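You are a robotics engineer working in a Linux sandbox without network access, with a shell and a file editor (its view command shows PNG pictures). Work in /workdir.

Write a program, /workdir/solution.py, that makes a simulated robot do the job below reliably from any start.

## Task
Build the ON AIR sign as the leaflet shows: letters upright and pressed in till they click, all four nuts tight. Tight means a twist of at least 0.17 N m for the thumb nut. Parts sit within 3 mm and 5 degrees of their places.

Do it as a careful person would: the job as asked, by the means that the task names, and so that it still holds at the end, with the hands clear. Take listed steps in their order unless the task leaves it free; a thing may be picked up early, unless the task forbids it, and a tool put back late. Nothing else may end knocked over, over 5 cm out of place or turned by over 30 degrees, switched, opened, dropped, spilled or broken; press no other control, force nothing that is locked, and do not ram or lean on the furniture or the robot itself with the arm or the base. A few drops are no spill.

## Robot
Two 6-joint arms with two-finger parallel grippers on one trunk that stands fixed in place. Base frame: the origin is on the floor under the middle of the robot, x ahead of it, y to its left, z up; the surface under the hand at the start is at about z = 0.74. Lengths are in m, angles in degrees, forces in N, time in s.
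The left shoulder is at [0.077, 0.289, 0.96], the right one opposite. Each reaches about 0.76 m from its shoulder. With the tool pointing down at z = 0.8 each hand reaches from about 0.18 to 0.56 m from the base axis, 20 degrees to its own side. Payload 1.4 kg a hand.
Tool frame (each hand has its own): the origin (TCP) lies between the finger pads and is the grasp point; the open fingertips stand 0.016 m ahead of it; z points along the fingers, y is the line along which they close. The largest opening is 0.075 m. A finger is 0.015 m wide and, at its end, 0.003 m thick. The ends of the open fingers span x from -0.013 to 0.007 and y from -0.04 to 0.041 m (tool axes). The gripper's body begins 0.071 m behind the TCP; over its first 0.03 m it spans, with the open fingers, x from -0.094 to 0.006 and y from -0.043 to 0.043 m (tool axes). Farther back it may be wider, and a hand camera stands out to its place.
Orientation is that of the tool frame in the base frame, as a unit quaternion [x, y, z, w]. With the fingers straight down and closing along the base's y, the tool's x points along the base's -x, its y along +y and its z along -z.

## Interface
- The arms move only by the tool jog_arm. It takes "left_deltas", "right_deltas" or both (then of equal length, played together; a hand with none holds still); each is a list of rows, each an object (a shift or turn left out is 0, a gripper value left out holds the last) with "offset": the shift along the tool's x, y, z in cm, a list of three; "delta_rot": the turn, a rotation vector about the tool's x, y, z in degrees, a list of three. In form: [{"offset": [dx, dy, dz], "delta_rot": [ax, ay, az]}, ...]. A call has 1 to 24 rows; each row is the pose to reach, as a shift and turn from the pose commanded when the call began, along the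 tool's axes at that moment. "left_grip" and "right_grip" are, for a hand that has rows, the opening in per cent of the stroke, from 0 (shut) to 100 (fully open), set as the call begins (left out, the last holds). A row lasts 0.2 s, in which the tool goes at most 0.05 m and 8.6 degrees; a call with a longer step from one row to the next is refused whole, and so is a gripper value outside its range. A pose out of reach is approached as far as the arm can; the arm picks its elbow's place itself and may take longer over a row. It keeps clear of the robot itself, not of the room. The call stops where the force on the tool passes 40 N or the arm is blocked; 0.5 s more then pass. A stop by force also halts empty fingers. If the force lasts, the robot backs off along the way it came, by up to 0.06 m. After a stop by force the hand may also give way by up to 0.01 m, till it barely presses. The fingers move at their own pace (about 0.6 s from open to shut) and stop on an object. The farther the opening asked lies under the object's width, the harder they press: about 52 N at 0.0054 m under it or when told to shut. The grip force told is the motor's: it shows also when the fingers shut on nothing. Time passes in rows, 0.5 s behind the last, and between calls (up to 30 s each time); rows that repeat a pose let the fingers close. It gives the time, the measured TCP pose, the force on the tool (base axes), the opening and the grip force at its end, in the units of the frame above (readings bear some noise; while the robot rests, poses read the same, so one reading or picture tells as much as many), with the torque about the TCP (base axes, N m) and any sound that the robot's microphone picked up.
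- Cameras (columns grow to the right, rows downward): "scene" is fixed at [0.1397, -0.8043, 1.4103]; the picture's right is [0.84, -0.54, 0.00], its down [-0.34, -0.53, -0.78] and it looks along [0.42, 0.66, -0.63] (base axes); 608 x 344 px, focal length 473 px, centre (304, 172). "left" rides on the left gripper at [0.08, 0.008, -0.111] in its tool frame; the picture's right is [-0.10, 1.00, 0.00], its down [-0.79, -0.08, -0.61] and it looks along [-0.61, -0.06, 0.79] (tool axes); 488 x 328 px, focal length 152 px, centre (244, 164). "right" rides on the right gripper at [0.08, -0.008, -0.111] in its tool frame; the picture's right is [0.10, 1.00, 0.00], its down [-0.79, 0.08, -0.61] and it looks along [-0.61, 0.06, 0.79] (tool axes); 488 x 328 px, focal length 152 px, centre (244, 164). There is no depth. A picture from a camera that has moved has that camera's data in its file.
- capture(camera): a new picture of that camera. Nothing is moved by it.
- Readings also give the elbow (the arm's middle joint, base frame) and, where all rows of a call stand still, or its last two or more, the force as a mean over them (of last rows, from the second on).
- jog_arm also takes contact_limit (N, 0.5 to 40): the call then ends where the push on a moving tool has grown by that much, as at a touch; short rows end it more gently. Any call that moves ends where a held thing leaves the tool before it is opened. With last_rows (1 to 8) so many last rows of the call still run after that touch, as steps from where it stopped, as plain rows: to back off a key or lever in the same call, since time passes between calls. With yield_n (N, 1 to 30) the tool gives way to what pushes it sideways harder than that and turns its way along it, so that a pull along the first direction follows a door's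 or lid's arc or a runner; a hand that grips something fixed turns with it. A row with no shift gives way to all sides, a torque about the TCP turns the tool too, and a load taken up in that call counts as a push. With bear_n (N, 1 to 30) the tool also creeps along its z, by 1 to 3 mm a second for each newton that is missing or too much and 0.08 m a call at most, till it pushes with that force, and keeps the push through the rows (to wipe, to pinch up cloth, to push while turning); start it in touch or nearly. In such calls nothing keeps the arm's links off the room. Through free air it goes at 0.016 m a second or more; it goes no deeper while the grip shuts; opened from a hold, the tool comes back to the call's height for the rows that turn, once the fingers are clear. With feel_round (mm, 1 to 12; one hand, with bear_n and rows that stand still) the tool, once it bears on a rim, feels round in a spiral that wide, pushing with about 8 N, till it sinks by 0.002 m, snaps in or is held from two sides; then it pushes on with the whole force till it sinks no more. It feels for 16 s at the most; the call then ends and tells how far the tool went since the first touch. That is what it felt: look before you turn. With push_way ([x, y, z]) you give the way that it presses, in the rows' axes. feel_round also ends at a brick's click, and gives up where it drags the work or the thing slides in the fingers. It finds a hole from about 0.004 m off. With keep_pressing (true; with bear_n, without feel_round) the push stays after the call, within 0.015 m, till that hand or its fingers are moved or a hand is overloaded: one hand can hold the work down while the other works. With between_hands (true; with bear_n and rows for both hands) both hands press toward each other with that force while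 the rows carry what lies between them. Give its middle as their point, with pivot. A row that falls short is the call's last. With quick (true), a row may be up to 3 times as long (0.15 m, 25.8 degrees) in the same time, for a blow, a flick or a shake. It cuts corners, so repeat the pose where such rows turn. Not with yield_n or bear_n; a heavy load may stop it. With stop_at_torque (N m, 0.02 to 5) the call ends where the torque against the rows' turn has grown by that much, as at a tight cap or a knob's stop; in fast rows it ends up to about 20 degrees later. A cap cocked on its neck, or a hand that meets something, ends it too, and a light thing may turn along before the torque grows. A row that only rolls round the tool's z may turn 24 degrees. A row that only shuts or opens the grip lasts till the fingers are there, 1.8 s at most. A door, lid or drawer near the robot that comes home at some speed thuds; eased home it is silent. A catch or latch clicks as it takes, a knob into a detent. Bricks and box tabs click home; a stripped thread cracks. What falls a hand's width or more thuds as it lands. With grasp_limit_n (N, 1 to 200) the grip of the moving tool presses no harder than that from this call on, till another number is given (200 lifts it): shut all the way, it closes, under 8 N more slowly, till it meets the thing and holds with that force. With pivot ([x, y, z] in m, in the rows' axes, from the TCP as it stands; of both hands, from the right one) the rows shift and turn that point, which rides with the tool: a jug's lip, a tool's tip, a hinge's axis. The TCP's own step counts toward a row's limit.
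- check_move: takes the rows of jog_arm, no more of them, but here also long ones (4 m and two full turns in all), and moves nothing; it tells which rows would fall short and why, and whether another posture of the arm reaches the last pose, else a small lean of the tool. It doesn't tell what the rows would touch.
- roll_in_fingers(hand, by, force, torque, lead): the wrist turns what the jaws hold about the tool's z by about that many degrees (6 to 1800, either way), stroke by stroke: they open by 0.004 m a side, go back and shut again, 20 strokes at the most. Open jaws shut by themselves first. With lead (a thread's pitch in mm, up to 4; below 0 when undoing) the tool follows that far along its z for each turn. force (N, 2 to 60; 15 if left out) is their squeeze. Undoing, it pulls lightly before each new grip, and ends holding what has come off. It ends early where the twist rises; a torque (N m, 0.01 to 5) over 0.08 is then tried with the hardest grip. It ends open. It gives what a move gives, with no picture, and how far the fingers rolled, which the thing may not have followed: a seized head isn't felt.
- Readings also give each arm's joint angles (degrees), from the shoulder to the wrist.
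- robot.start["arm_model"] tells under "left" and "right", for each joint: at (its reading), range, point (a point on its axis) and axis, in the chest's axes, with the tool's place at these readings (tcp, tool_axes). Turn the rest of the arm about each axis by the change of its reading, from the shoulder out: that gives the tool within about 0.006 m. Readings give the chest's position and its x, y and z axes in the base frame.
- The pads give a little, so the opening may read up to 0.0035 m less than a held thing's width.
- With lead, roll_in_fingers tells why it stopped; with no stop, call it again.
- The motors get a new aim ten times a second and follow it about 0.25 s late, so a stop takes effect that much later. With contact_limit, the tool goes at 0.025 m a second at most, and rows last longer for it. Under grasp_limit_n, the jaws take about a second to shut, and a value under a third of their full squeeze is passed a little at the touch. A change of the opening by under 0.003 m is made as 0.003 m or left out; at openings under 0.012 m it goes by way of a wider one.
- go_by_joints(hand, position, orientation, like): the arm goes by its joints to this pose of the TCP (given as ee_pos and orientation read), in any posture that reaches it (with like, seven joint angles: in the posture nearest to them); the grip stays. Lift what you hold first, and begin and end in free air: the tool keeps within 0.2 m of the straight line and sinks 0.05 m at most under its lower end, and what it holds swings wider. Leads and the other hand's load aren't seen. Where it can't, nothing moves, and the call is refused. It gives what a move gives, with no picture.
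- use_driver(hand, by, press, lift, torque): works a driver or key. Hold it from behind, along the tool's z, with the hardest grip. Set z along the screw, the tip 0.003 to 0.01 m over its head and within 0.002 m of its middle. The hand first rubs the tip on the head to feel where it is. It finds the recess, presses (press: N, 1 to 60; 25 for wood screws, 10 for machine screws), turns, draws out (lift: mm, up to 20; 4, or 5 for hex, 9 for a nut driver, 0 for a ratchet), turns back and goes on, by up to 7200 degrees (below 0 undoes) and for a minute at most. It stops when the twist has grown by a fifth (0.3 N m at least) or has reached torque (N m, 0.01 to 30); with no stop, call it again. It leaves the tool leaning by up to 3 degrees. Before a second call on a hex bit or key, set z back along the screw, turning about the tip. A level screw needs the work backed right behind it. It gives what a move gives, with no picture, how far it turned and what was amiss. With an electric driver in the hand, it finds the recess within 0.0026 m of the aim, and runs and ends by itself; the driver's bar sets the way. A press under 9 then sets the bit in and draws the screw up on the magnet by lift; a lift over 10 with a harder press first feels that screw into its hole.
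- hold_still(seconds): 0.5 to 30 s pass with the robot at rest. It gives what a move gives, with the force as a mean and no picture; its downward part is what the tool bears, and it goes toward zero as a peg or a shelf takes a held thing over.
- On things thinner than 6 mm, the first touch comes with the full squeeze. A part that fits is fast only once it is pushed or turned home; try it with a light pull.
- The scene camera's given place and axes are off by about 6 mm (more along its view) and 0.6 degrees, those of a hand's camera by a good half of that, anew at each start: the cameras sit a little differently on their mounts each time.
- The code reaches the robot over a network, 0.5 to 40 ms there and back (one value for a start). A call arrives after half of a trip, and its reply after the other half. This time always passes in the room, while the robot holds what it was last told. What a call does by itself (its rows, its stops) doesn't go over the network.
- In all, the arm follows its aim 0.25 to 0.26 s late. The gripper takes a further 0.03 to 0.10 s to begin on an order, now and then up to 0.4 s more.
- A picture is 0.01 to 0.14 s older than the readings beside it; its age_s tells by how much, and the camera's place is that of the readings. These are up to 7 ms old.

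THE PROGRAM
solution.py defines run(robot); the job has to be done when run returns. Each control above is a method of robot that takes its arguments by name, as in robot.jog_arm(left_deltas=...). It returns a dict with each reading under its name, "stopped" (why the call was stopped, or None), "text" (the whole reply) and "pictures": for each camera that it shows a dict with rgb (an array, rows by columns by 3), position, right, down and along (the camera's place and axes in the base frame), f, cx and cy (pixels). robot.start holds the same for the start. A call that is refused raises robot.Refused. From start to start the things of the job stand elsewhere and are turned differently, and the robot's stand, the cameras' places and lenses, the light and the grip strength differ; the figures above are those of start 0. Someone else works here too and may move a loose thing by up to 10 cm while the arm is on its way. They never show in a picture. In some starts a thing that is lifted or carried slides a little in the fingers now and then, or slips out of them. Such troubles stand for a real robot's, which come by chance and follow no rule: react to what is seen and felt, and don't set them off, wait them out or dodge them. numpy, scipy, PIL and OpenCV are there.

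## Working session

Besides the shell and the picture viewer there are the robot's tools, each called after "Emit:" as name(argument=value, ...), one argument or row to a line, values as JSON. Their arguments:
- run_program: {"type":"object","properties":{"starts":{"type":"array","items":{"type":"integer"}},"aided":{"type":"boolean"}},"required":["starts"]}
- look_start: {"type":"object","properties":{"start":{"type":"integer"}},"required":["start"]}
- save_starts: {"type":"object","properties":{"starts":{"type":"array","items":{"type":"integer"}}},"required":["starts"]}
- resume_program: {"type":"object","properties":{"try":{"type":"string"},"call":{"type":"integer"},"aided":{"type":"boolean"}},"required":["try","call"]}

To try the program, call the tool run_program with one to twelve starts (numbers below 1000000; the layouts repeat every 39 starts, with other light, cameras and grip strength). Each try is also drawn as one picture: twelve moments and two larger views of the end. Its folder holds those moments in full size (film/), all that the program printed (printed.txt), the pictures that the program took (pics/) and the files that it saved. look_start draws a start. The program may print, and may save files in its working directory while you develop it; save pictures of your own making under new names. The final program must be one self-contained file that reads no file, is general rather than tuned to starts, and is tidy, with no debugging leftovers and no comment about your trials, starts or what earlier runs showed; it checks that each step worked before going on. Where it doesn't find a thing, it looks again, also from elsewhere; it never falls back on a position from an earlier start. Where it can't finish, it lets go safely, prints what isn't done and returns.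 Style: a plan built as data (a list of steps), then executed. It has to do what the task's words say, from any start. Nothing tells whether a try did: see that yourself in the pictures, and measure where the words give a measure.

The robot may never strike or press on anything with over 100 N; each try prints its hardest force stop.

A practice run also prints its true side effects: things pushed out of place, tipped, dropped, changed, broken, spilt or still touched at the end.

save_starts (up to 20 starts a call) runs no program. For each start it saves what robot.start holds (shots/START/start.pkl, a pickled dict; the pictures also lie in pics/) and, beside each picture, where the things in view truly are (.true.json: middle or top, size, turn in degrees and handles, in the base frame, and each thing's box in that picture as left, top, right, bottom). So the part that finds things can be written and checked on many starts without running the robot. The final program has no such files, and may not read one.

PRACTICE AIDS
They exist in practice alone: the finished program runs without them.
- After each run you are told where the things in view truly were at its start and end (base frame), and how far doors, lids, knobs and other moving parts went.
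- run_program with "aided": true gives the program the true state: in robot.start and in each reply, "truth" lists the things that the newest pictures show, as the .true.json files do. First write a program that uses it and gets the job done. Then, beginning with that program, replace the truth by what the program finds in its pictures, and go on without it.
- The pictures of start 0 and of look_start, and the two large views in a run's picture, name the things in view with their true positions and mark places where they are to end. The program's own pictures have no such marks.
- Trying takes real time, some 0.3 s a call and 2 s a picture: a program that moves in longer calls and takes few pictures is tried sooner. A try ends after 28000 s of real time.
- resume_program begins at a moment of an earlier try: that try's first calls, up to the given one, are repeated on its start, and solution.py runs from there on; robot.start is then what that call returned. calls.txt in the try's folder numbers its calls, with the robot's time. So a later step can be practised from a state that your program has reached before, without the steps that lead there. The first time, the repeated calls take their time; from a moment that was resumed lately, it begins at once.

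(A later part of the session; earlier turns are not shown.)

```bash
cd /workdir && cat src/a_geometry.py src/b_vision.py
```

```text
"""Builds the ON AIR sign: five letter tiles, four sleeves, the clear cover, four thumb nuts.

The hand cameras first calibrate both arms on the sign case and find the parts. Each part is then
picked, measured in the fingers, set on its place by sight and feel, and checked.
Poses are 4 x 4 matrices in the base frame; lengths are in metres and angles in degrees.
"""
import functools
import itertools
from dataclasses import dataclass

import cv2
import numpy as np
from scipy import ndimage, spatial, special
from scipy.spatial.transform import Rotation

# ---------------------------------------------------------------------------------------------
# Poses
# ---------------------------------------------------------------------------------------------

X, Y, Z = 0, 1, 2


def turn(axis, degrees):
    """The pose (or poses) turned about one of the axes."""
    angle = np.radians(degrees)
    pose = np.zeros(np.shape(angle) + (4, 4))
    i, j = (axis + 1) % 3, (axis + 2) % 3
    pose[..., axis, axis] = pose[..., 3, 3] = 1.0
    pose[..., i, i] = pose[..., j, j] = np.cos(angle)
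    pose[..., j, i], pose[..., i, j] = np.sin(angle), -np.sin(angle)
    return pose


def shift(x=0.0, y=0.0, z=0.0):
    pose = np.eye(4)
    pose[:3, 3] = x, y, z
    return pose


def frame(rotation, position):
    pose = shift(*position)
    pose[:3, :3] = rotation
    return pose


def small_motion(step):
    """The pose for three shifts followed by a rotation vector in degrees."""
    return frame(Rotation.from_rotvec(step[3:], degrees=True).as_matrix(), step[:3])


def as_step(pose):
    """The inverse of small_motion, for one pose or several."""
    rotation = Rotation.from_matrix(pose[..., :3, :3]).as_rotvec(degrees=True)
    return np.concatenate([pose[..., :3, 3], rotation], axis=-1)


def inverse(pose):
    return np.linalg.inv(pose)


def carry(pose, points):
    """Points given in the frame of a pose (or of several), in the outer frame."""
    return np.asarray(points) @ np.swapaxes(pose[..., :3, :3], -1, -2) + (
        pose[..., None, :3, 3] if pose.ndim > 2 else pose[:3, 3])


def place_of(pose):
    return pose[..., :3, 3]


def yaw_of(pose):
    return np.degrees(np.arctan2(pose[1, 0], pose[0, 0]))


def lean_of(pose):
    """How far the z axis of a pose leans from the vertical."""
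    return np.degrees(np.arccos(np.clip(pose[2, 2], -1, 1)))


def wrapped(degrees, period=360.0):
    return (degrees + period / 2) % period - period / 2


def norm(vectors):
    return np.linalg.norm(vectors, axis=-1)


def flat_gap(a, b):
    """The distance between two poses, seen from above."""
    return norm(a[:2, 3] - b[:2, 3])


def between(a, b, count):
    """Poses in even steps from a (left out) to b."""
    step = as_step(inverse(a) @ b)
    return np.array([a @ small_motion(step * (i + 1) / count) for i in range(count)])


def box_corners(low, high):
    return np.array(list(itertools.product(*zip(low, high))), float)


def circle(radius, z, count=24):
    angle = np.linspace(0, 2 * np.pi, count, endpoint=False)
    return np.c_[radius * np.cos(angle), radius * np.sin(angle), np.full(count, z)]


def along(line, spacing):
    """Points about `spacing` apart on a polyline, and the line's direction at each."""
    points, directions = [], []
    for a, b in zip(line[:-1], line[1:]):
        count = max(1, round(norm(b - a) / spacing))
        points.append(a + np.outer((np.arange(count) + 0.5) / count, b - a))
        directions.append(np.tile((b - a) / norm(b - a), (count, 1)))
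    return np.vstack(points), np.vstack(directions)


# ---------------------------------------------------------------------------------------------
# The kit. Each part's origin is under its middle; x runs along the words, y up the letters.
# ---------------------------------------------------------------------------------------------

TABLE = 0.74
CASE_TOP = 0.022
CASE = box_corners((-0.180, -0.054, 0.0043), (0.180, 0.054, CASE_TOP))
POCKET_FLOOR = 0.018
POCKETS = {"O": -0.116, "N": -0.064, "A": 0.012, "I": 0.064, "R": 0.116}
PADS = np.array([(x, y, 0.0181) for x in (-0.00836, 0.00836) for y in (-0.0132, 0.0132)])
PAD_WIDTH = 0.008
STUDS = [(x, y) for x in (-0.162, 0.162) for y in (0.036, -0.036)]
STUD_TOP = 0.057
STUD_RADIUS = 0.003
THREAD_START, THREAD_PITCH = 0.052, 0.001

TILE_HEIGHT = 0.014
TILE = box_corners((-0.021, -0.026, 0), (0.021, 0.026, TILE_HEIGHT))
TUBE_HEIGHT = 0.0162
TUBE_WIDTH = 0.0052
STROKES_MM = {
    "O": [[(12 * np.cos(a), 18 * np.sin(a)) for a in np.linspace(0, 2 * np.pi, 25)]],
    "N": [[(-11, -18), (-11, 18), (11, -18), (11, 18)]],
    "A": [[(-13, -18), (0, 18), (13, -18)], [(-8.5, -6), (8.5, -6)]],
    "I": [[(0, -18), (0, 18)], [(-8, 18), (8, 18)], [(-8, -18), (8, -18)]],
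    "R": [[(-11, -18), (-11, 18), (2, 18), (8, 15.5), (11, 9), (8, 2), (2, -1), (-11, -1)],
          [(-1, -1), (11, -18)]],
}
STROKES = {letter: [np.c_[np.array(line) / 1000, np.full(len(line), TUBE_HEIGHT)] for line in lines]
           for letter, lines in STROKES_MM.items()}
SAME_UPSIDE_DOWN = "ONI"
LETTER_COLOURS = {"O": (0.95, 0.37, 0.37), "N": (1.05, 0.65, 0.35), "A": (1.12, 1.03, 0.42),
                  "I": (0.43, 0.87, 0.52), "R": (0.40, 0.68, 1.09)}
BRASS = (1.0, 0.65, 0.15)


@dataclass(frozen=True)
class Ring:
    """A round part with a bore; below `waist` it narrows to a collar."""
    radius: float
    height: float
    bore: float
    waist: float = 0.0


RINGS = {"sleeve": Ring(0.009, 0.020, 0.0035), "nut": Ring(0.0123, 0.015, 0.003, 0.004)}

COVER_THICKNESS = 0.005
COVER_WEIGHT = 2.3
COVER = box_corners((-0.180, -0.054, -COVER_THICKNESS / 2), (0.180, 0.054, COVER_THICKNESS / 2))
PANE = box_corners((-0.1755, -0.0495, COVER_THICKNESS / 2), (0.1755, 0.0495, COVER_THICKNESS / 2))[::2]
BORDER = [box_corners((*low, COVER[0, 2]), (*high, COVER[-1, 2])) * (sign, sign, 1) for sign in (-1, 1)
          for low, high in (((-0.18, 0.049), (0.18, 0.054)), ((0.175, -0.054), (0.18, 0.054)))]
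COVER_IN_STAND = shift(z=0.062) @ turn(X, -90)
COVER_SEAT = CASE_TOP + RINGS["sleeve"].height
NUT_SEAT = 0.046
STAND = box_corners((-0.102, -0.028, 0), (0.102, 0.028, 0.024))

# ---------------------------------------------------------------------------------------------
# The arms as built. Joints: base, shoulder, elbow, wrist pitch, wrist yaw, wrist roll.
# ---------------------------------------------------------------------------------------------

SIDES = {"left": 1.0, "right": -1.0}
UPPER_ARM, FOREARM, WRIST, HAND = (0, 0, 0.264), (0.245, 0, 0.06), (0, 0, -0.074), (-0.044, 0, -0.1663)
JOINT_LOW = np.array([-100.0, -88, 19, -88, 2, -118])
JOINT_HIGH = np.array([100.0, 118, 175, 88, 178, 118])
DOWN = turn(Y, 180)
STROKE = 0.075


def foot_of(side):
    return np.array([0.06, 0.3 * side, 0.96])


def forward(side, joints):
    """The tool pose, and the places of shoulder, elbow, wrist pitch and wrist yaw."""
    q = np.moveaxis(np.asarray(joints, float), -1, 0)
    shoulder = shift(*foot_of(side)) @ turn(Z, -side * q[0]) @ shift(0.02)
    elbow = shoulder @ turn(Y, q[1]) @ shift(*UPPER_ARM)
    pitch = elbow @ turn(Y, q[2] - 90) @ shift(*FOREARM)
    yaw = pitch @ turn(Y, q[3] - 90) @ shift(*WRIST)
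    tool = yaw @ turn(X, side * (q[4] - 90)) @ turn(Z, side * q[5]) @ shift(*HAND) @ DOWN
    return tool, np.stack([place_of(link) for link in (shoulder, elbow, pitch, yaw)], axis=-2)


def backward(side, tool):
    """The joint angles for a tool pose (or several); NaN where it is out of reach."""
    wrist = tool @ DOWN @ inverse(shift(*HAND))
    x, y, z = np.moveaxis(place_of(wrist) - foot_of(side), -1, 0)
    heading = np.degrees(np.arctan2(y, x))
    local = turn(Z, -heading) @ wrist
    yaw = np.arcsin(np.clip(-local[..., 1, 2], -1, 1))
    pitch = np.arctan2(local[..., 0, 2], local[..., 2, 2])
    roll = np.arctan2(local[..., 1, 0], local[..., 1, 1])
    out, up = np.hypot(x, y) - 0.02 - WRIST[2] * np.sin(pitch), z - WRIST[2] * np.cos(pitch)
    upper, fore = norm(UPPER_ARM), norm(FOREARM)
    cosine = (out ** 2 + up ** 2 - upper ** 2 - fore ** 2) / (2 * upper * fore)
    bend = np.arccos(np.where(np.abs(cosine) < 1, cosine, np.nan))
    shoulder = np.degrees(np.arctan2(out, up) - np.arctan2(fore * np.sin(bend), upper + fore * cosine))
    elbow = np.degrees(bend + np.arctan2(FOREARM[2], FOREARM[0]))
    return np.stack([-side * heading, shoulder, elbow, np.degrees(pitch) - shoulder - elbow + 180,
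                     90 + side * np.degrees(yaw), side * np.degrees(roll)], axis=-1)


def joint_room(joints):
    """Degrees left to the nearest joint limit; negative where a pose cannot be reached."""
    room = np.minimum(joints - JOINT_LOW, JOINT_HIGH - joints).min(axis=-1)
    return np.nan_to_num(room, nan=-99.0)


def gravity_load(side, joints):
    """The torque of the arm's own weight on each joint, roughly."""
    tool, links = forward(side, joints)
    shoulder, elbow, pitch, yaw = np.moveaxis(links, -2, 0)
    middles = [(shoulder + elbow) / 2, (elbow + pitch) / 2, (pitch + yaw) / 2, yaw + 0.06 * tool[..., :3, 2]]
    weights = [11.8, 9.8, 3.9, 8.8]
    heading = turn(Z, -side * np.asarray(joints)[..., 0])
    outward, across = heading[..., :3, 0], heading[..., :3, 1]
    load = np.zeros(np.shape(joints))
    for joint, pivot in enumerate((shoulder, elbow, pitch)):
        lever = sum(w * (middle - pivot) for w, middle in zip(weights[joint:], middles[joint:]))
        load[..., joint + 1] = (lever * outward).sum(-1)
    yaw_axis = np.cross(across, (pitch - yaw) / norm(WRIST))
    load[..., 4] = side * (np.cross(middles[3] - yaw, (0, 0, -weights[3])) * yaw_axis).sum(-1)
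    return load


def camera_mount(side):
    """Where the hand camera is meant to sit in the tool frame."""
    right, down, ahead = (-0.0973 * side, 0.9953, 0), (-0.787, -0.0768 * side, -0.6122), (-0.6094, -0.0598 * side, 0.7906)
    return frame(Rotation.from_matrix(np.array([right, down, ahead]).T).as_matrix(), (0.0803, 0.0079 * side, -0.1106))


# A finger's outline in the tool frame, with y counted outward from its gripping face.
FINGER_FRONT = np.array([(5.9, 3.5, 10), (6.2, 4.7, 2), (5.2, 7.4, -9), (6.5, 8.9, -17), (6.0, 14.5, -29),
                         (6.0, 20.8, -44)]) / 1000
FINGER_BACK = np.array([(-6.3, 0.2, 14), (-11.7, 0.2, 8), (-18.4, 0.2, 0), (-29.4, 1.0, -12),
                        (-39.8, 1.7, -23.5)]) / 1000
FINGER = np.array([(-8, 0, 17), (5, 0, 17), (-8, 3, 17), (5, 3, 17), (6, 22, -43), (6, 26, -71), (6, 0, -71),
                   (-94, 0, -71), (-94, 26, -71)]) / 1000
GRIPPER_BODY = box_corners((-0.094, -0.043, -0.101), (0.007, 0.043, -0.060))


def on_finger(points, sign, opening):
    """Points of a finger's outline in the tool frame, for the finger on one side."""
    return (points + (0, opening / 2, 0)) * (1, sign, 1)


# ---------------------------------------------------------------------------------------------
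# Pictures, and fitting the outline of a known thing to them
# ---------------------------------------------------------------------------------------------

class View:
    """A hand camera's picture, white-balanced on the table, and the pose it was taken from."""

    def __init__(self, picture, camera, tool, opening, joints=None, slack=0.0):
        self.camera, self.tool, self.opening, self.joints, self.slack = camera, tool, opening, joints, slack
        self.focus = picture["f"]
        self.centre = np.array([picture["cx"], picture["cy"]]) - 0.5
        raw = np.asarray(picture["rgb"], np.float32)
        self.height, self.width = raw.shape[:2]
        self.gripper = np.zeros(raw.shape[:2], np.uint8)
        for shape in [on_finger(FINGER, sign, opening) for sign in (-1, 1)] + [GRIPPER_BODY]:
            self.blot(self.gripper, carry(tool, shape))
        self.rgb = raw / self.table_colour(raw)
        self.grey = self.rgb.mean(axis=2)

    def table_colour(self, raw):
        grid = np.mgrid[0.2:0.72:0.01, -0.6:0.6:0.01, TABLE:TABLE + 0.001].reshape(3, -1).T
        pixels = self.project(grid)
        pixels = pixels[self.sees(pixels, self.gripper)]
        colours = self.sample(raw, pixels) if len(pixels) > 30 else raw[::4, ::4].reshape(-1, 3)
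        low, high = np.percentile(colours.min(axis=1), (60, 90))
        bright = (colours.min(axis=1) >= low) & (colours.min(axis=1) <= high)
        return np.maximum(np.median(colours[bright], axis=0), 40).astype(np.float32)

    def project(self, points):
        local = (np.asarray(points) - place_of(self.camera)) @ self.camera[:3, :3]
        depth = local[..., 2:]
        pixels = np.clip(local[..., :2] / np.maximum(depth, 1e-4) * self.focus, -1e4, 1e4) + self.centre
        return np.where(depth > 0.01, pixels, -1e4)

    def on_plane(self, pixel, z):
        ray = self.camera[:3, :3] @ np.append((pixel - self.centre) / self.focus, 1)
        return place_of(self.camera) + ray * (z - self.camera[2, 3]) / ray[2]

    def sees(self, pixels, hidden, border=2):
        column, row = np.moveaxis(np.rint(pixels).astype(int), -1, 0)
        inside = (column >= border) & (column < self.width - border) & (row >= border) & (row < self.height - border)
        return inside & (hidden[row.clip(0, self.height - 1), column.clip(0, self.width - 1)] == 0)

    def sharpness(self, point):
        """Pixels per millimetre on a level surface at a point, in the worse direction."""
        pixels = self.project(point + np.array([(0, 0, 0), (1e-3, 0, 0), (0, 1e-3, 0)]))
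        return np.linalg.svd(pixels[1:] - pixels[0], compute_uv=False)[1]

    def blot(self, mask, corners, border=2):
        """Marks a convex thing in a mask."""
        pixels = self.project(corners)
        if pixels.min() > -5e3:
            hull = cv2.convexHull(np.rint(pixels).astype(np.int32))
            cv2.fillConvexPoly(mask, hull, 1)
            cv2.polylines(mask, [hull], True, 1, 2 * border + 1)

    def hiding(self, shapes):
        """The mask of what the gripper and these convex things hide."""
        mask = self.gripper.copy()
        for corners in shapes:
            self.blot(mask, corners)
        return mask

    @staticmethod
    def sample(image, pixels):
        flat = pixels.reshape(-1, 2).astype(np.float32)
        rows = np.resize(flat, (len(flat) // 1024 + 1, 1024, 2))
        values = cv2.remap(image, rows, None, cv2.INTER_CUBIC, borderMode=cv2.BORDER_REPLICATE)
        return values.reshape((-1,) + image.shape[2:])[:len(flat)].reshape(pixels.shape[:-1] + image.shape[2:])

    def colour(self, rgb):
        """How strongly each pixel shows a colour; greys give zero."""
        direction = np.array(rgb, np.float32) - np.mean(rgb, dtype=np.float32)
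        return self.rgb @ (direction / (direction @ direction))

    def tint(self):
        """The pale blue-green cast that the cover gives to what lies behind it."""
        red, green, blue = np.moveaxis(self.rgb, -1, 0)
        return (green - red) / (green + red + 0.2) * 10 * (np.abs(blue - green) < 0.1)


@dataclass
class Marks:
    """Points on lines of a thing, in its own frame. A line of no width is an edge that is bright on
< truncated lines 350-435 >
...([1e-5] * 3 + [1e-2] * 3)
    for reach in reaches:
        groups = marks_at(pose, reach)
        measured = [measure(view, pose, marks, reach) for marks in groups]
        points, normals, targets, found = (np.concatenate(part) for part in zip(*measured))
        group = np.repeat(np.arange(len(groups)), [len(part[0]) for part in measured])
        noise = np.array([marks.noise for marks in groups])[group]

        def errors(at):
            return targets - (view.project(carry(at, points)) * normals).sum(axis=1)

        for scale in (reach, reach / 2, reach / 4, reach / 4):
            error = errors(pose)
            slopes = np.array([error - errors(pose @ small_motion(step)) for step in np.diag(probes)]).T / probes
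            weights = found / noise ** 2 / (1 + (error / max(scale, 0.4)) ** 2) ** 2
            information = slopes.T @ (slopes * weights[:, None])
            pull = slopes.T @ (weights * error) - prior @ as_step(inverse(start) @ pose)
            pose = pose @ small_motion(np.linalg.solve(information + prior, pull))
    agreed = found & (np.abs(errors(pose)) < 0.8)
    return Fit(pose, information, np.bincount(group, minlength=len(groups)),
               np.bincount(group[agreed], minlength=len(groups)))


def fit_fingers(view, covariance):
    """Where the fingers truly are, as seen by their own camera."""
    nothing = np.zeros_like(view.gripper)
    marks = []
    for sign in (-1, 1):
        for line, way in ((FINGER_FRONT, -sign), (FINGER_BACK, sign)):
            marks.append(Marks(*along(on_finger(line, sign, view.opening)[::way], 0.003), view.grey, nothing))
    return fit_pose(view, lambda pose, reach: marks, view.tool, covariance, (8, 4, 2, 1.5))


def fit_tile(view, letter, start, covariance, reaches=(4, 2, 1.5), body=True):
    """The first group of marks is the letter, the second the dark body against the table."""
    tubes, darkness = letter_marks(view, letter, view.gripper), -view.grey

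    def marks_at(pose, reach):
        hidden = view.hiding([carry(pose, np.vstack(STROKES[letter]))])
        return [tubes] + [outline(view, pose, TILE, darkness, hidden, 0.004, contrast=0.2)] * body

    return fit_pose(view, marks_at, start, covariance, reaches)


@dataclass
class Painting:
    """A ring's fitted pose, the colours of its bore, top and wall as shares of the background's, that
    background's colour, and the share of the contrast that these four leave unexplained."""
    pose: np.ndarray
    bore: np.ndarray
    top: np.ndarray
    wall: np.ndarray
    ground: np.ndarray
    unexplained: float


def fit_ring(view, kind, start, sigma, hidden, margin=0.005):
    """Shifts a ring until four flat colours best explain the pixels within `margin` of it. `sigma` is
    how far it may be off along its own axes. Returns None where it is hidden."""
    ring, offset = RINGS[kind], np.zeros(3)
    outer = view.project(carry(start, np.vstack([circle(ring.radius + 0.009, z, 8) for z in (0, ring.height)])))
    low, high = np.floor(outer.min(axis=0)).astype(int), np.ceil(outer.max(axis=0)).astype(int) + 1
    if (high - low).max() > 200 or not view.sees(view.project(carry(start, (0, 0, ring.height))), hidden):
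        return None
    pixels = np.stack(np.meshgrid(*(np.arange(a, b) for a, b in zip(low, high))), axis=-1)
    camera, visible = inverse(start) @ view.camera, view.sees(pixels, hidden)
    rays = np.dstack([(pixels - view.centre) / view.focus, np.ones(pixels.shape[:2])]) @ camera[:3, :3].T

    def within(radius, distance):
        return special.ndtr((radius - distance) / (0.8 * np.hypot(*np.gradient(distance)) + 1e-9))

    def shares(at):
        eye = place_of(camera) - at
        top, foot = (eye[:2] + rays[..., :2] * (z - eye[2]) / rays[..., 2:] for z in (ring.height, ring.waist))
        down = foot - top
        nearest = norm(top + down * np.clip(-(top * down).sum(-1) / ((down ** 2).sum(-1) + 1e-12), 0, 1)[..., None])
        bore, face, body = within(ring.bore, norm(top)), within(ring.radius, norm(top)), within(ring.radius, nearest)
        near = within(ring.radius + margin, nearest if margin > 0 else norm(top)) > 0.3
        return np.stack([bore, face - bore, (body - face).clip(0), 1 - body], axis=-1), near

    for _ in range(6):
        parts, near = shares(offset)
        use = near & visible
        if use.sum() < max(0.4 * near.sum(), 12):
            return None
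        parts, rgb = parts[use], view.rgb[pixels[use][:, 1], pixels[use][:, 0]]
        mean = rgb.mean(axis=0)
        colours = mean + np.linalg.solve(parts.T @ parts + 0.05 * np.eye(4), parts.T @ (rgb - mean))
        error = (rgb - parts @ colours).ravel()
        slopes = np.array([((shares(offset + step)[0][use] - parts) @ colours).ravel() for step in 1e-4 * np.eye(3)]) / 1e-4
        weighted = slopes / (error ** 2 + 2 * error.var() + 1e-4) / 3
        prior = 1 / np.broadcast_to(sigma, 3) ** 2
        offset = offset + np.linalg.solve(weighted @ slopes.T + np.diag(prior), weighted @ error - prior * offset)
    bore, top, wall = colours[:3] / np.maximum(colours[3], 0.05)
    return Painting(start @ shift(*offset), bore, top, wall, colours[3], error.var() / (rgb - mean).var())


def is_ring(kind, painting):
    """Whether a painting shows a ring of this kind against the table."""
    if painting is None or painting.ground.min() < 0.5 or np.ptp(painting.ground) > 0.13 * painting.ground.max():
        return False
    bore, top, wall = painting.bore, painting.top, painting.wall
    if kind == "nut":
        return painting.unexplained < 0.45 and 26 < hue_of(top) < 85 and np.ptp(top) > 0.22
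    return painting.unexplained < 0.4 and bore.mean() < 0.75 * top.mean() and top.mean() > 0.45 and (
        np.ptp(top) < 0.3 * top.max() and (wall.mean() > 0.4 or top.mean() > 1))


def fit_case(view, start, covariance, letters, others, reaches, covered=False):
    """The first group of marks is the case's outline. One for each pocket follows: its gold pads, or
    its tile if it is among `letters`. `others` are the corners of things that may hide them."""
    darkness, gold, hidden = -view.grey, view.rgb[..., 0].copy(), view.hiding(others)
    crossing = np.repeat(np.eye(3)[:2], len(PADS), axis=0)
    tubes = {letter: letter_marks(view, letter, hidden, (POCKETS[letter], 0, POCKET_FLOOR), 0.06 if covered else 0.15)
             for letter in letters}

    def marks_at(pose, reach):
        tiles = [carry(pose @ shift(POCKETS[letter], 0, POCKET_FLOOR), TILE) for letter in letters]
        behind = view.hiding(others + tiles)
        marks = [outline(view, pose, CASE, darkness, behind, 0.008, contrast=0.2, noise=0.7)]
        for letter, x in POCKETS.items() if reach <= 4 else ():
            pads = Marks(np.tile(PADS + (x, 0, 0), (2, 1)), crossing, gold, behind, PAD_WIDTH, noise=0.15)
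            marks.append(tubes.get(letter, pads))
        return marks

    return fit_pose(view, marks_at, start, covariance, reaches)


class Plan:
    """A view redrawn from above on a level plane; rows run along x and columns along y."""

    def __init__(self, view, z, cell, low=(0.12, -0.72), high=(0.88, 0.72)):
        self.view, self.z, self.cell, self.low = view, z, cell, np.array(low)
        x, y = np.meshgrid(*(np.arange(a, b, cell, np.float32) for a, b in zip(low, high)), indexing="ij")
        self.pixels = view.project(np.stack([x, y, np.full_like(x, z)], axis=-1)).astype(np.float32)
        self.seen = view.sees(self.pixels, view.gripper)

    def draw(self, image):
        return cv2.remap(image, self.pixels, None, cv2.INTER_LINEAR, borderMode=cv2.BORDER_REPLICATE)

    def pose(self, index, yaw=0.0):
        """The pose on the table under a cell."""
        return shift(*(self.low + self.cell * np.array(index)), TABLE) @ turn(Z, yaw)


def stencil(reach, cell, yaw=0.0):
    """The cells of a square round a thing's middle, as x and y in the thing's turned frame."""
    steps = np.arange(-round(reach / cell), round(reach / cell) + 1) * cell
    x, y = np.meshgrid(steps, steps, indexing="ij")
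    c, s = np.cos(np.radians(yaw)), np.sin(np.radians(yaw))
    return c * x + s * y, c * y - s * x


def mean_under(image, mask):
    """The mean of an image under a mask, for every place of the mask."""
    return cv2.filter2D(image, -1, (mask / mask.sum()).astype(np.float32), borderType=cv2.BORDER_CONSTANT)


def find_case(view, doubt, letters=""):
    """Searches a picture for the case, a dark oblong with bright table round it. `doubt` is how far
    the camera's pose may be off, as a share of its worst."""
    plan = Plan(view, TABLE + CASE_TOP / 2, 0.006)
    dark = (np.clip((0.55 - plan.draw(view.grey)) / 0.15, -1, 1) * plan.seen).astype(np.float32)
    guesses = []
    for yaw, scale in itertools.product(range(0, 180, 5), (1 - 0.12 * doubt, 1, 1 + 0.12 * doubt)):
        x, y = stencil(0.24, plan.cell, yaw)
        outside = np.maximum(np.abs(x) - CASE[-1, 0] * scale, np.abs(y) - CASE[-1, 1] * scale)
        score = mean_under(dark, outside < 0) - mean_under(dark, (outside > 0.006) & (outside < 0.03))
        index = np.unravel_index(score.argmax(), score.shape)
        guesses.append((score.max(), plan.pose(index, yaw)))
    pose = max(guesses, key=lambda guess: guess[0])[1]
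    covariance = spread((0.02, 0.02, 0.001 + 0.03 * doubt), (0.3 + 4 * doubt, 0.3 + 4 * doubt, 5))
    fits = [fit_case(view, pose @ turn(Z, flip), covariance, letters, [], (12, 8, 5, 3, 2, 1.5)) for flip in (0, 180)]
    worse, better = sorted(fits, key=lambda fit: fit.agreed[1:].sum())
    return better if better.agreed[1:].sum() >= max(14, worse.agreed[1:].sum() + 6) and better.share() > 0.6 else None


def hue_of(rgb):
    red, green, blue = np.moveaxis(np.asarray(rgb), -1, 0)
    return np.degrees(np.arctan2(np.sqrt(3) * (green - blue), 2 * red - green - blue))


def peaks(score, least, spacing, most):
    """The cells of the highest local maxima."""
    top = (score > least) & (score >= cv2.dilate(score, np.ones((2 * spacing + 1,) * 2, np.uint8)))
    return np.argwhere(top)[np.argsort(-score[top])[:most]]


@functools.lru_cache(None)
def letter_stencil(letter, cell, yaw):
    x, y = stencil(0.024, cell, yaw)
    strokes = np.vstack([along(line, 0.001)[0] for line in STROKES[letter]])
    gap = np.hypot(x[..., None] - strokes[:, 0], y[..., None] - strokes[:, 1]).min(axis=-1)
    return np.exp(-0.5 * (gap / (0.55 * TUBE_WIDTH)) ** 2).astype(np.float32)


def find_tiles(view, letters, hidden):
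    """The tiles of these letters that lie on the table clear of `hidden`, as (letter, pose) pairs."""
    plan, found = Plan(view, TABLE + TUBE_HEIGHT, 0.002), []
    rgb, disc = plan.draw(view.rgb), np.hypot(*stencil(0.024, plan.cell)) < 0.024
    hue, vivid = hue_of(rgb), view.sees(plan.pixels, hidden) & (np.ptp(rgb, axis=2) > 0.16)
    dark = mean_under((rgb.min(axis=2) < 0.42).astype(np.float32), disc)
    for letter in letters:
        own = vivid & (np.abs(wrapped(hue - hue_of(LETTER_COLOURS[letter]))) < (40 if letter in "IR" else 16))
        share = cv2.GaussianBlur(mean_under(own.astype(np.float32), disc), (0, 0), 2)
        around = mean_under(own.astype(np.float32), np.abs(np.hypot(*stencil(0.05, plan.cell)) - 0.042) < 0.007)
        colour = np.pad(plan.draw(view.colour(LETTER_COLOURS[letter])), 20)
        for row, column in peaks((share - 2 * around) * (dark > 0.25), 0.08, 12, 4):
            matches = np.array([cv2.matchTemplate(colour[row + 3:row + 38, column + 3:column + 38],
                                                  letter_stencil(letter, plan.cell, yaw), cv2.TM_CCOEFF_NORMED)
                                for yaw in range(0, 360, 10)])
            turns, down, across = np.unravel_index(matches.argmax(), matches.shape)
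            if matches.max() > 0.62:
                guess = plan.pose((row + down - 5, column + across - 5), 10 * turns)
                fit = fit_tile(view, letter, guess, spread((0.004, 0.004, 0.001), (0.3, 0.3, 8)), (2.5, 2, 1.5))
                if fit.agreed[0] >= 0.55 * len(letter_marks(view, letter, None).points) and fit.agreed[1] >= 8:
                    found.append((letter, fit.pose))
                    break
    return found


def find_rings(view, kind, hidden):
    """The rings of a kind that stand on the table clear of `hidden`, as (kind, pose) pairs."""
    ring, found = RINGS[kind], []
    plan = Plan(view, TABLE + ring.height, 0.0015)
    radius = np.hypot(*stencil(0.024, plan.cell))
    bright = mean_under((plan.draw(view.rgb).min(axis=2) > 0.55) + np.float32(0.5) * ~plan.seen, radius > 0.016)
    if kind == "nut":
        brass = plan.draw(view.colour(BRASS)).clip(0, 0.5)
        score = mean_under(brass, (radius > ring.bore) & (radius < ring.radius)) - mean_under(brass, radius > 0.018)
    else:
        light, radius = plan.draw(view.grey), np.hypot(*stencil(0.009, plan.cell))
        sectors = [(radius > 0.005) & (radius < 0.009) & (stencil(0.009, plan.cell, yaw)[0] > 0.005) for yaw in range(0, 360, 60)]
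        score = np.min([mean_under(light, sector) for sector in sectors], axis=0) - mean_under(light, radius < 0.002)
    for index in peaks(score * view.sees(plan.pixels, hidden), 0.1 if kind == "nut" else 0.03, 8, 40):
        if view.sharpness(place_of(plan.pose(index))) > 0.22 and bright[tuple(index)] > 0.5:
            painting = fit_ring(view, kind, plan.pose(index), (0.003, 0.003, 1e-5), hidden)
            if is_ring(kind, painting) and all(flat_gap(painting.pose, other) > ring.radius for _, other in found):
                found.append((kind, painting.pose))
    return found


def fit_cover(view, corners, start, covariance, others, reaches):
    """Fits the cover by its outline against the table, or by its pane against its white border."""
    shade, hidden = -view.rgb[..., 0], view.hiding(others)
    return fit_pose(view, lambda pose, reach: [outline(view, pose, corners, shade, hidden, 0.008, contrast=0.07)],
                    start, covariance, reaches)


def find_stand(views):
    """The pose of the stand, from where the views agree on an upright sheet of the cover's tint."""
    layers = []
    for height in (0.025, 0.05, 0.075, 0.1, 0.135):
        plans = [Plan(view, TABLE + height, 0.005) for view in views]
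        votes = sum(np.clip(plan.draw(plan.view.tint()) / 0.4, 0, 1) * plan.seen for plan in plans)
        layers.append((votes / (sum(plan.seen for plan in plans) + 0.5)).astype(np.float32))
    sheet, guesses = np.mean(layers[:-1], axis=0) + np.min(layers[:-1], axis=0) - layers[-1], []
    for yaw in range(0, 180, 3):
        x, y = np.abs(stencil(0.22, plans[0].cell, yaw))
        score = mean_under(sheet, (y < 0.004) & (x < 0.18)) - 0.4 * mean_under(sheet, (y < 0.004) & (np.abs(x - 0.2) < 0.02))
        guesses.append((score.max(), plans[0].pose(np.unravel_index(score.argmax(), score.shape), yaw)))
    score, pose = max(guesses, key=lambda guess: guess[0])
    return pose if score > 0.35 else None
```

```bash
cd /workdir && sed -n 80,178p src/b_vision.py; cat src/c_arm.py
```

```text
        red, green, blue = np.moveaxis(self.rgb, -1, 0)
        return (green - red) / (green + red + 0.2) * 10 * (np.abs(blue - green) < 0.1)


@dataclass
class Marks:
    """Points on lines of a thing, in its own frame. A line of no width is an edge that is bright on
    the right of its direction; one with a width is a bright stripe."""
    points: np.ndarray
    directions: np.ndarray
    image: np.ndarray
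    hidden: np.ndarray
    width: float = 0.0
    contrast: float = 0.15
    noise: float = 0.5


def outline(view, pose, corners, image, hidden, spacing, **options):
    """Marks round the silhouette of a convex thing that is brighter than what lies behind it."""
    order = cv2.convexHull(view.project(carry(pose, corners)).astype(np.float32), returnPoints=False).ravel()
    return Marks(*along(corners[np.append(order, order[0])], spacing), image, hidden, **options)


def letter_marks(view, letter, hidden, offset=(0, 0, 0), contrast=0.15):
    """Marks along a letter's tubes, clear of where they meet."""
    lines = [along(line, 0.003) for line in STROKES[letter]]
    points, directions = (np.vstack(part) for part in zip(*lines))
    offsets = points[None] - points[:, None]
    across = norm(np.cross(offsets, directions[:, None]))
    alone = ~((norm(offsets) < 1.4 * TUBE_WIDTH) & (across > 0.5 * TUBE_WIDTH)).any(axis=1)
    return Marks(points[alone] + offset, directions[alone], view.colour(LETTER_COLOURS[letter]), hidden,
                 TUBE_WIDTH, contrast)


def measure(view, pose, marks, reach):
    """Looks across each mark for its line. Returns the marks' points that are in view, their normals
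    in the picture, where along the normal the line lies, and whether one was there."""
    points = carry(pose, marks.points)
    directions = marks.directions @ pose[:3, :3].T
    pixels = view.project(points)
    tangents = view.project(points + 1e-3 * directions) - pixels
    tangents /= norm(tangents)[:, None] + 1e-9
    normals = tangents[:, ::-1] * (-1, 1)
    sideways = np.cross(directions, pose[:3, 2]) * marks.width / 2
    half = np.abs(((view.project(points + sideways) - pixels) * normals).sum(axis=1))
    keep = np.ones(len(points), bool)
    for sign in (-1, 0, 1):
        keep &= view.sees(pixels + sign * normals * (half + 1)[:, None], marks.hidden)
    pixels, tangents, normals, half = pixels[keep], tangents[keep], normals[keep], half[keep]
    steps = np.arange(-2 * reach - 1, 2 * reach + 2) / 2

    def slope(offset):
        distances = (steps + offset[:, None])[..., None, None] * normals[:, None, None]
        strip = pixels[:, None, None] + distances + np.array([-0.7, 0, 0.7])[:, None] * tangents[:, None, None]
        return sum(weight * view.sample(marks.image, strip + gap * normals[:, None, None]).mean(axis=2)
                   for gap, weight in ((-1.3, -0.5), (-0.6, -0.5), (0.6, 0.5), (1.3, 0.5)))

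    if not keep.any():
        return marks.points[keep], normals, np.zeros(0), np.zeros(0, bool)
    half = np.maximum(half, 0.9) if marks.width else half
    response = (slope(-half) - slope(half)) / 2 if marks.width else slope(half)
    best = (response * np.exp(-0.5 * (steps / (1.2 * reach)) ** 2))[:, 1:-1].argmax(axis=1) + 1
    rows = np.arange(len(best))
    for _ in range(2):
        best = (best + np.argmax([response[rows, best + k] for k in (-1, 0, 1)], axis=0) - 1).clip(1, len(steps) - 2)
    before, peak, after = (response[rows, best + k] for k in (-1, 0, 1))
    offset = steps[best] + 0.25 * (after - before) / np.maximum(2 * peak - before - after, 1e-6)
    found = (peak > marks.contrast) & (peak >= before) & (peak >= after)
    return marks.points[keep], normals, (pixels * normals).sum(axis=1) + np.where(found, offset, 0), found


@dataclass
class Fit:
    """A fitted pose, what the picture tells of it (in its own axes), and per group of marks how many
    were in view and how many of those agree."""
    pose: np.ndarray
    information: np.ndarray
    seen: np.ndarray
    agreed: np.ndarray

    def share(self, groups=slice(None)):
        return self.agreed[groups].sum() / max(self.seen[groups].sum(), 1)


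def spread(shift_sigma, turn_sigma):
    """The covariance of a pose from standard deviations along and about its axes."""
    return np.diag(np.r_[np.broadcast_to(shift_sigma, 3), np.broadcast_to(turn_sigma, 3)] ** 2.0)


def fit_pose(view, marks_at, start, covariance, reaches=(4, 2, 1.5)):
    """Moves a thing from its expected pose until its marks lie on the lines in the picture."""
    pose, prior = start, inverse(covariance)
    probes = np.array([1e-5] * 3 + [1e-2] * 3)
    for reach in reaches:
        groups = marks_at(pose, reach)
        measured = [measure(view, pose, marks, reach) for marks in groups]
        points, normals, targets, found = (np.concatenate(part) for part in zip(*measured))
        group = np.repeat(np.arange(len(groups)), [len(part[0]) for part in measured])
        noise = np.array([marks.noise for marks in groups])[group]


# ---------------------------------------------------------------------------------------------
# An arm: its true pose, and moves that allow for the friction in its joints
# ---------------------------------------------------------------------------------------------

# How an arm differs from its readings: the joints' offsets, their give per N m of the arm's own weight,
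# the slack in the base joint, and the misplacement of the arm's foot and of the tool.
OFFSET, GIVE, SLACK, FOOT, TOOL = slice(0, 6), slice(6, 12), 12, slice(13, 19), slice(19, 25)
FAULT_MEAN = np.r_[np.zeros(6), 0, 0.08, 0.05, 0.8, 0.8, 0, 0.1, 0.01, 0, -0.004, 0, -1.0, 0, np.zeros(6)]
FAULT_SIGMA = np.r_[1, 1, 1, 2.5, 1.5, 2.5, 1e-3, 0.06, 0.06, 0.6, 0.8, 1e-3, 0.06,
                    0.008, 0.008, 0.008, 0.7, 1.0, 0.1, 4e-4, 4e-4, 4e-4, 0.2, 0.2, 0.2]
LAG = np.array([0.11, 0.7, 0.45, 0.38, 0.18, 0.22])
STIFFNESS = np.radians([80.0, 80, 80, 10, 10, 10])
FREE_FORCE = 3.5
ROW_SHIFT, ROW_TURN, ROWS = 0.044, 7.5, 24
SMALL_PART = circle(0.015, 0.01, 4)


class Setback(Exception):
    """Something went wrong that a fresh try may mend."""


class Arm:
    def __init__(self, robot, name):
        self.robot, self.name, self.side = robot, name, SIDES[name]
        self.fault = FAULT_MEAN.copy()
        self.mount = camera_mount(self.side)
        self.lead = np.zeros(6)
        self.slack = 0.0
        self.load = None
        self.note(robot.start)

    def note(self, reply):
        """Takes in the readings of a reply."""
        reading = frame(Rotation.from_quat(reply[self.name + "_orientation"]).as_matrix(), reply[self.name + "_ee_pos"])
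        self.joints = backward(self.side, reading)
        self.opening = reply[self.name + "_gripper_width"]
        self.force = np.array(reply.get(self.name + "_mean force", reply[self.name + "_wrist_force"]))
        self.twist = reply[self.name + "_ft_torque"][Z]
        self.reply = reply
        return reply

    def true_pose(self, joints, fault=None, slack=None):
        """Where the tool is when the joints read so."""
        fault = self.fault if fault is None else fault
        bent = joints + fault[OFFSET] + fault[GIVE] * gravity_load(self.side, joints)
        bent[..., 0] -= fault[SLACK] * (self.slack if slack is None else slack)
        foot = shift(*foot_of(self.side))
        return foot @ small_motion(fault[FOOT]) @ inverse(foot) @ forward(self.side, bent)[0] @ small_motion(fault[TOOL])

    @property
    def tool(self):
        return self.true_pose(self.joints)

    def joints_for(self, tool, slack=0.0):
        """The readings at which the tool truly has a pose (or each of several)."""
        foot = shift(*foot_of(self.side))
        ideal = foot @ inverse(foot @ small_motion(self.fault[FOOT])) @ tool @ inverse(small_motion(self.fault[TOOL]))
        bent = backward(self.side, ideal)
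        joints = bent - self.fault[OFFSET]
        for _ in range(2):
            joints = bent - self.fault[OFFSET] - self.fault[GIVE] * gravity_load(self.side, joints)
        joints[..., 0] += self.fault[SLACK] * slack
        return joints

    def jacobian(self):
        """The tool's shift and turn (base axes, radians) per radian of each joint."""
        poses = forward(self.side, self.joints + np.vstack([np.zeros(6), 0.01 * np.eye(6)]))[0]
        turns = Rotation.from_matrix(poses[1:, :3, :3] @ poses[0, :3, :3].T).as_rotvec()
        return np.c_[place_of(poses[1:]) - place_of(poses[0]), turns].T / np.radians(0.01)

    def send(self, aims, opening=None, pace=1.0, rest=1, **options):
        """Moves the joints' aims through these values; tells whether they were all reached."""
        aim, rows = self.joints + self.lead, []
        for target in aims:
            start = rows[-1] if rows else aim
            probe = forward(self.side, np.linspace(start, target, 9))[0]
            steps = as_step(inverse(probe[:-1]) @ probe[1:])
            count = 8 * max(norm(steps[:, :3]).max() / ROW_SHIFT, norm(steps[:, 3:]).max() / ROW_TURN) / pace
            rows += list(np.linspace(start, target, int(count) + 2)[1:])
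        rows += [rows[-1]] * rest
        if opening is not None:
            options[self.name + "_grip"] = float(np.clip(100 * opening / STROKE, 0, 100))
        for first in range(0, len(rows), ROWS):
            batch = np.array(rows[first:first + ROWS])
            steps = as_step(inverse(forward(self.side, aim)[0]) @ forward(self.side, batch)[0])
            options[self.name + "_deltas"] = [{"offset": list(100 * s[:3]), "delta_rot": list(s[3:])} for s in steps]
            reply = self.note(self.robot.jog_arm(**options))
            if reply["stopped"] or "out of reach" in reply["text"]:
                self.lead = np.zeros(6)
                return False
            aim = batch[-1]
        self.lead = aim - self.joints
        return True

    def follow(self, path, **options):
        """Moves the joints through these readings, each aim leading by what its joint will lag."""
        last, lead, aims = self.joints, self.lead, []
        for joints in path:
            moves = np.abs(joints - last) > 0.012
            lead = np.where(moves, np.sign(joints - last) * LAG, lead)
            self.slack = np.clip(self.slack + (joints[0] - last[0]) / 0.1, -1, 1) if moves[0] else self.slack
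            aims += [last + lead] * bool(not aims and moves.any()) + [np.where(moves, joints, last) + lead]
            last = np.where(moves, joints, last)
        done = self.send(aims, **options)
        if done and norm(self.force) < FREE_FORCE + (COVER_WEIGHT if self.load and self.load.kind == "cover" else 0):
            self.lead = lead.clip(-LAG, LAG)
        return done

    def line(self, goal, start=None, spacing=0.012):
        """The readings along the straight way to a tool pose."""
        start = self.tool if start is None else start
        step = as_step(inverse(start) @ goal)
        return self.joints_for(between(start, goal, 1 + int(max(norm(step[:3]) / spacing, norm(step[3:]) / 6))), self.slack)

    def glide(self, goal, **options):
        path = self.line(goal)
        if joint_room(path).min() < 0:
            raise Setback("a place is out of reach")
        return self.follow(path, **options)

    def miss(self, goal, points=SMALL_PART):
        """How far these points on the tool lie from where a goal has them: sideways, and up or down."""
        errors = carry(self.tool, points) - carry(goal, points)
        return np.array([norm(errors[:, :2]).max(), abs(errors[:, 2].mean())])

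    def alight(self, goal, tolerance, points=SMALL_PART):
        """Comes down on a pose from just above, where the joints' friction is best foreseen; tells whether it was met."""
        for attempt in range(6):
            for height in (0.014, 0.005, 0):
                self.glide(shift(z=height) @ goal)
            if (self.miss(goal, points) < np.array(tolerance) * (1 + 0.2 * attempt)).all():
                return True
        return False

    def grip(self, opening, force=200):
        """Opens or shuts the fingers where they are."""
        self.send([self.joints + self.lead], opening, rest=0, grasp_limit_n=force)

    def holds_load(self):
        return max(0.001, self.load.width - 0.006) < self.opening < self.load.width + 0.003

    def give_under(self, force, point):
        """How far beyond the joints their aims must lie for the tool to push so at a point."""
        wrench = np.r_[force, np.cross(point - place_of(self.tool), force)]
        return self.jacobian().T @ wrench / STIFFNESS

    def picture(self):
        return self.aim_view(View(self.robot.capture(camera=self.name)["pictures"][self.name], self.tool @ self.mount,
                                  self.tool, self.opening, self.joints, self.slack))

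    def aim_view(self, view):
        """Gives a view of this arm the pose that the calibration now tells."""
        view.tool = self.true_pose(view.joints, slack=view.slack)
        view.camera = view.tool @ self.mount
        return view

    def learn_mount(self, views):
        """Finds the camera's true place on the hand from the fingers in its pictures."""
        covariance = spread(0.003, 0.3)
        for view in views + views[:1]:
            fit = fit_fingers(self.aim_view(view), covariance + spread(3e-4, 0.01))
            if fit.agreed.min() >= 8:
                self.mount = inverse(fit.pose) @ view.camera
                covariance = inverse(inverse(covariance) + fit.information)


class Calibration:
    """A Kalman filter over both arms' faults and the case's x, y and yaw, fed with views of the case."""
    JITTER = spread(3e-4, 0.07)

    def __init__(self, arms):
        self.arms = arms
        self.state = np.r_[np.tile(FAULT_MEAN, len(arms)), np.zeros(3)]
        self.covariance = np.diag(np.r_[np.tile(FAULT_SIGMA, len(arms)), 1, 1, 100] ** 2)
        self.probes = np.r_[np.tile(FAULT_SIGMA, len(arms)), 1e-3, 1e-3, 0.1] * 0.01

    @staticmethod
    def case_at(state):
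        return shift(*state[-3:-1], TABLE) @ turn(Z, state[-1])

    @property
    def case(self):
        return self.case_at(self.state)

    def fault_of(self, arm, state):
        return state[:-3].reshape(len(self.arms), -1)[self.arms.index(arm)]

    def loosen_case(self, distance, degrees, pose=None):
        """Allows for the case having been moved, to about a pose if one is given."""
        self.covariance[-3:, -3:] += np.diag([distance, distance, degrees]) ** 2
        if pose is not None:
            self.state[-3:] = *place_of(pose)[:2], yaw_of(pose)

    def predict(self, arm, view, state):
        """The case in the tool's frame, its slopes by the state, and its scatter from the arm's jitter."""
        def seen(at):
            return inverse(arm.true_pose(view.joints, self.fault_of(arm, at), view.slack)) @ self.case_at(at)

        case = seen(state)
        slopes = as_step(inverse(case) @ np.array([seen(state + probe) for probe in np.diag(self.probes)])).T / self.probes
        lever = as_step(inverse(case) @ np.array([small_motion(step) for step in 1e-4 * np.eye(6)]) @ case).T / 1e-4
        return case, slopes, lever @ self.JITTER @ lever.T

    def doubt(self, arm, view):
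        """The covariance of the case's pose in a view."""
        _, slopes, jitter = self.predict(arm, view, self.state)
        return slopes @ self.covariance @ slopes.T + jitter

    def update(self, arm, view, fit):
        """Learns from the case as fitted in a view, and brings the view's pose up to date."""
        measured, state = inverse(view.tool) @ fit.pose, self.state
        for _ in range(3):
            case, slopes, jitter = self.predict(arm, view, state)
            scatter = slopes @ self.covariance @ slopes.T + jitter + 2 * inverse(fit.information + 1e-3 * np.eye(6))
            gain = self.covariance @ slopes.T @ inverse(scatter)
            state = self.state + gain @ (as_step(inverse(case) @ measured) + slopes @ (state - self.state))
        self.state, self.covariance = state, self.covariance - gain @ scatter @ gain.T
        for each in self.arms:
            each.fault = self.fault_of(each, state)
        return arm.aim_view(view).tool @ measured
```

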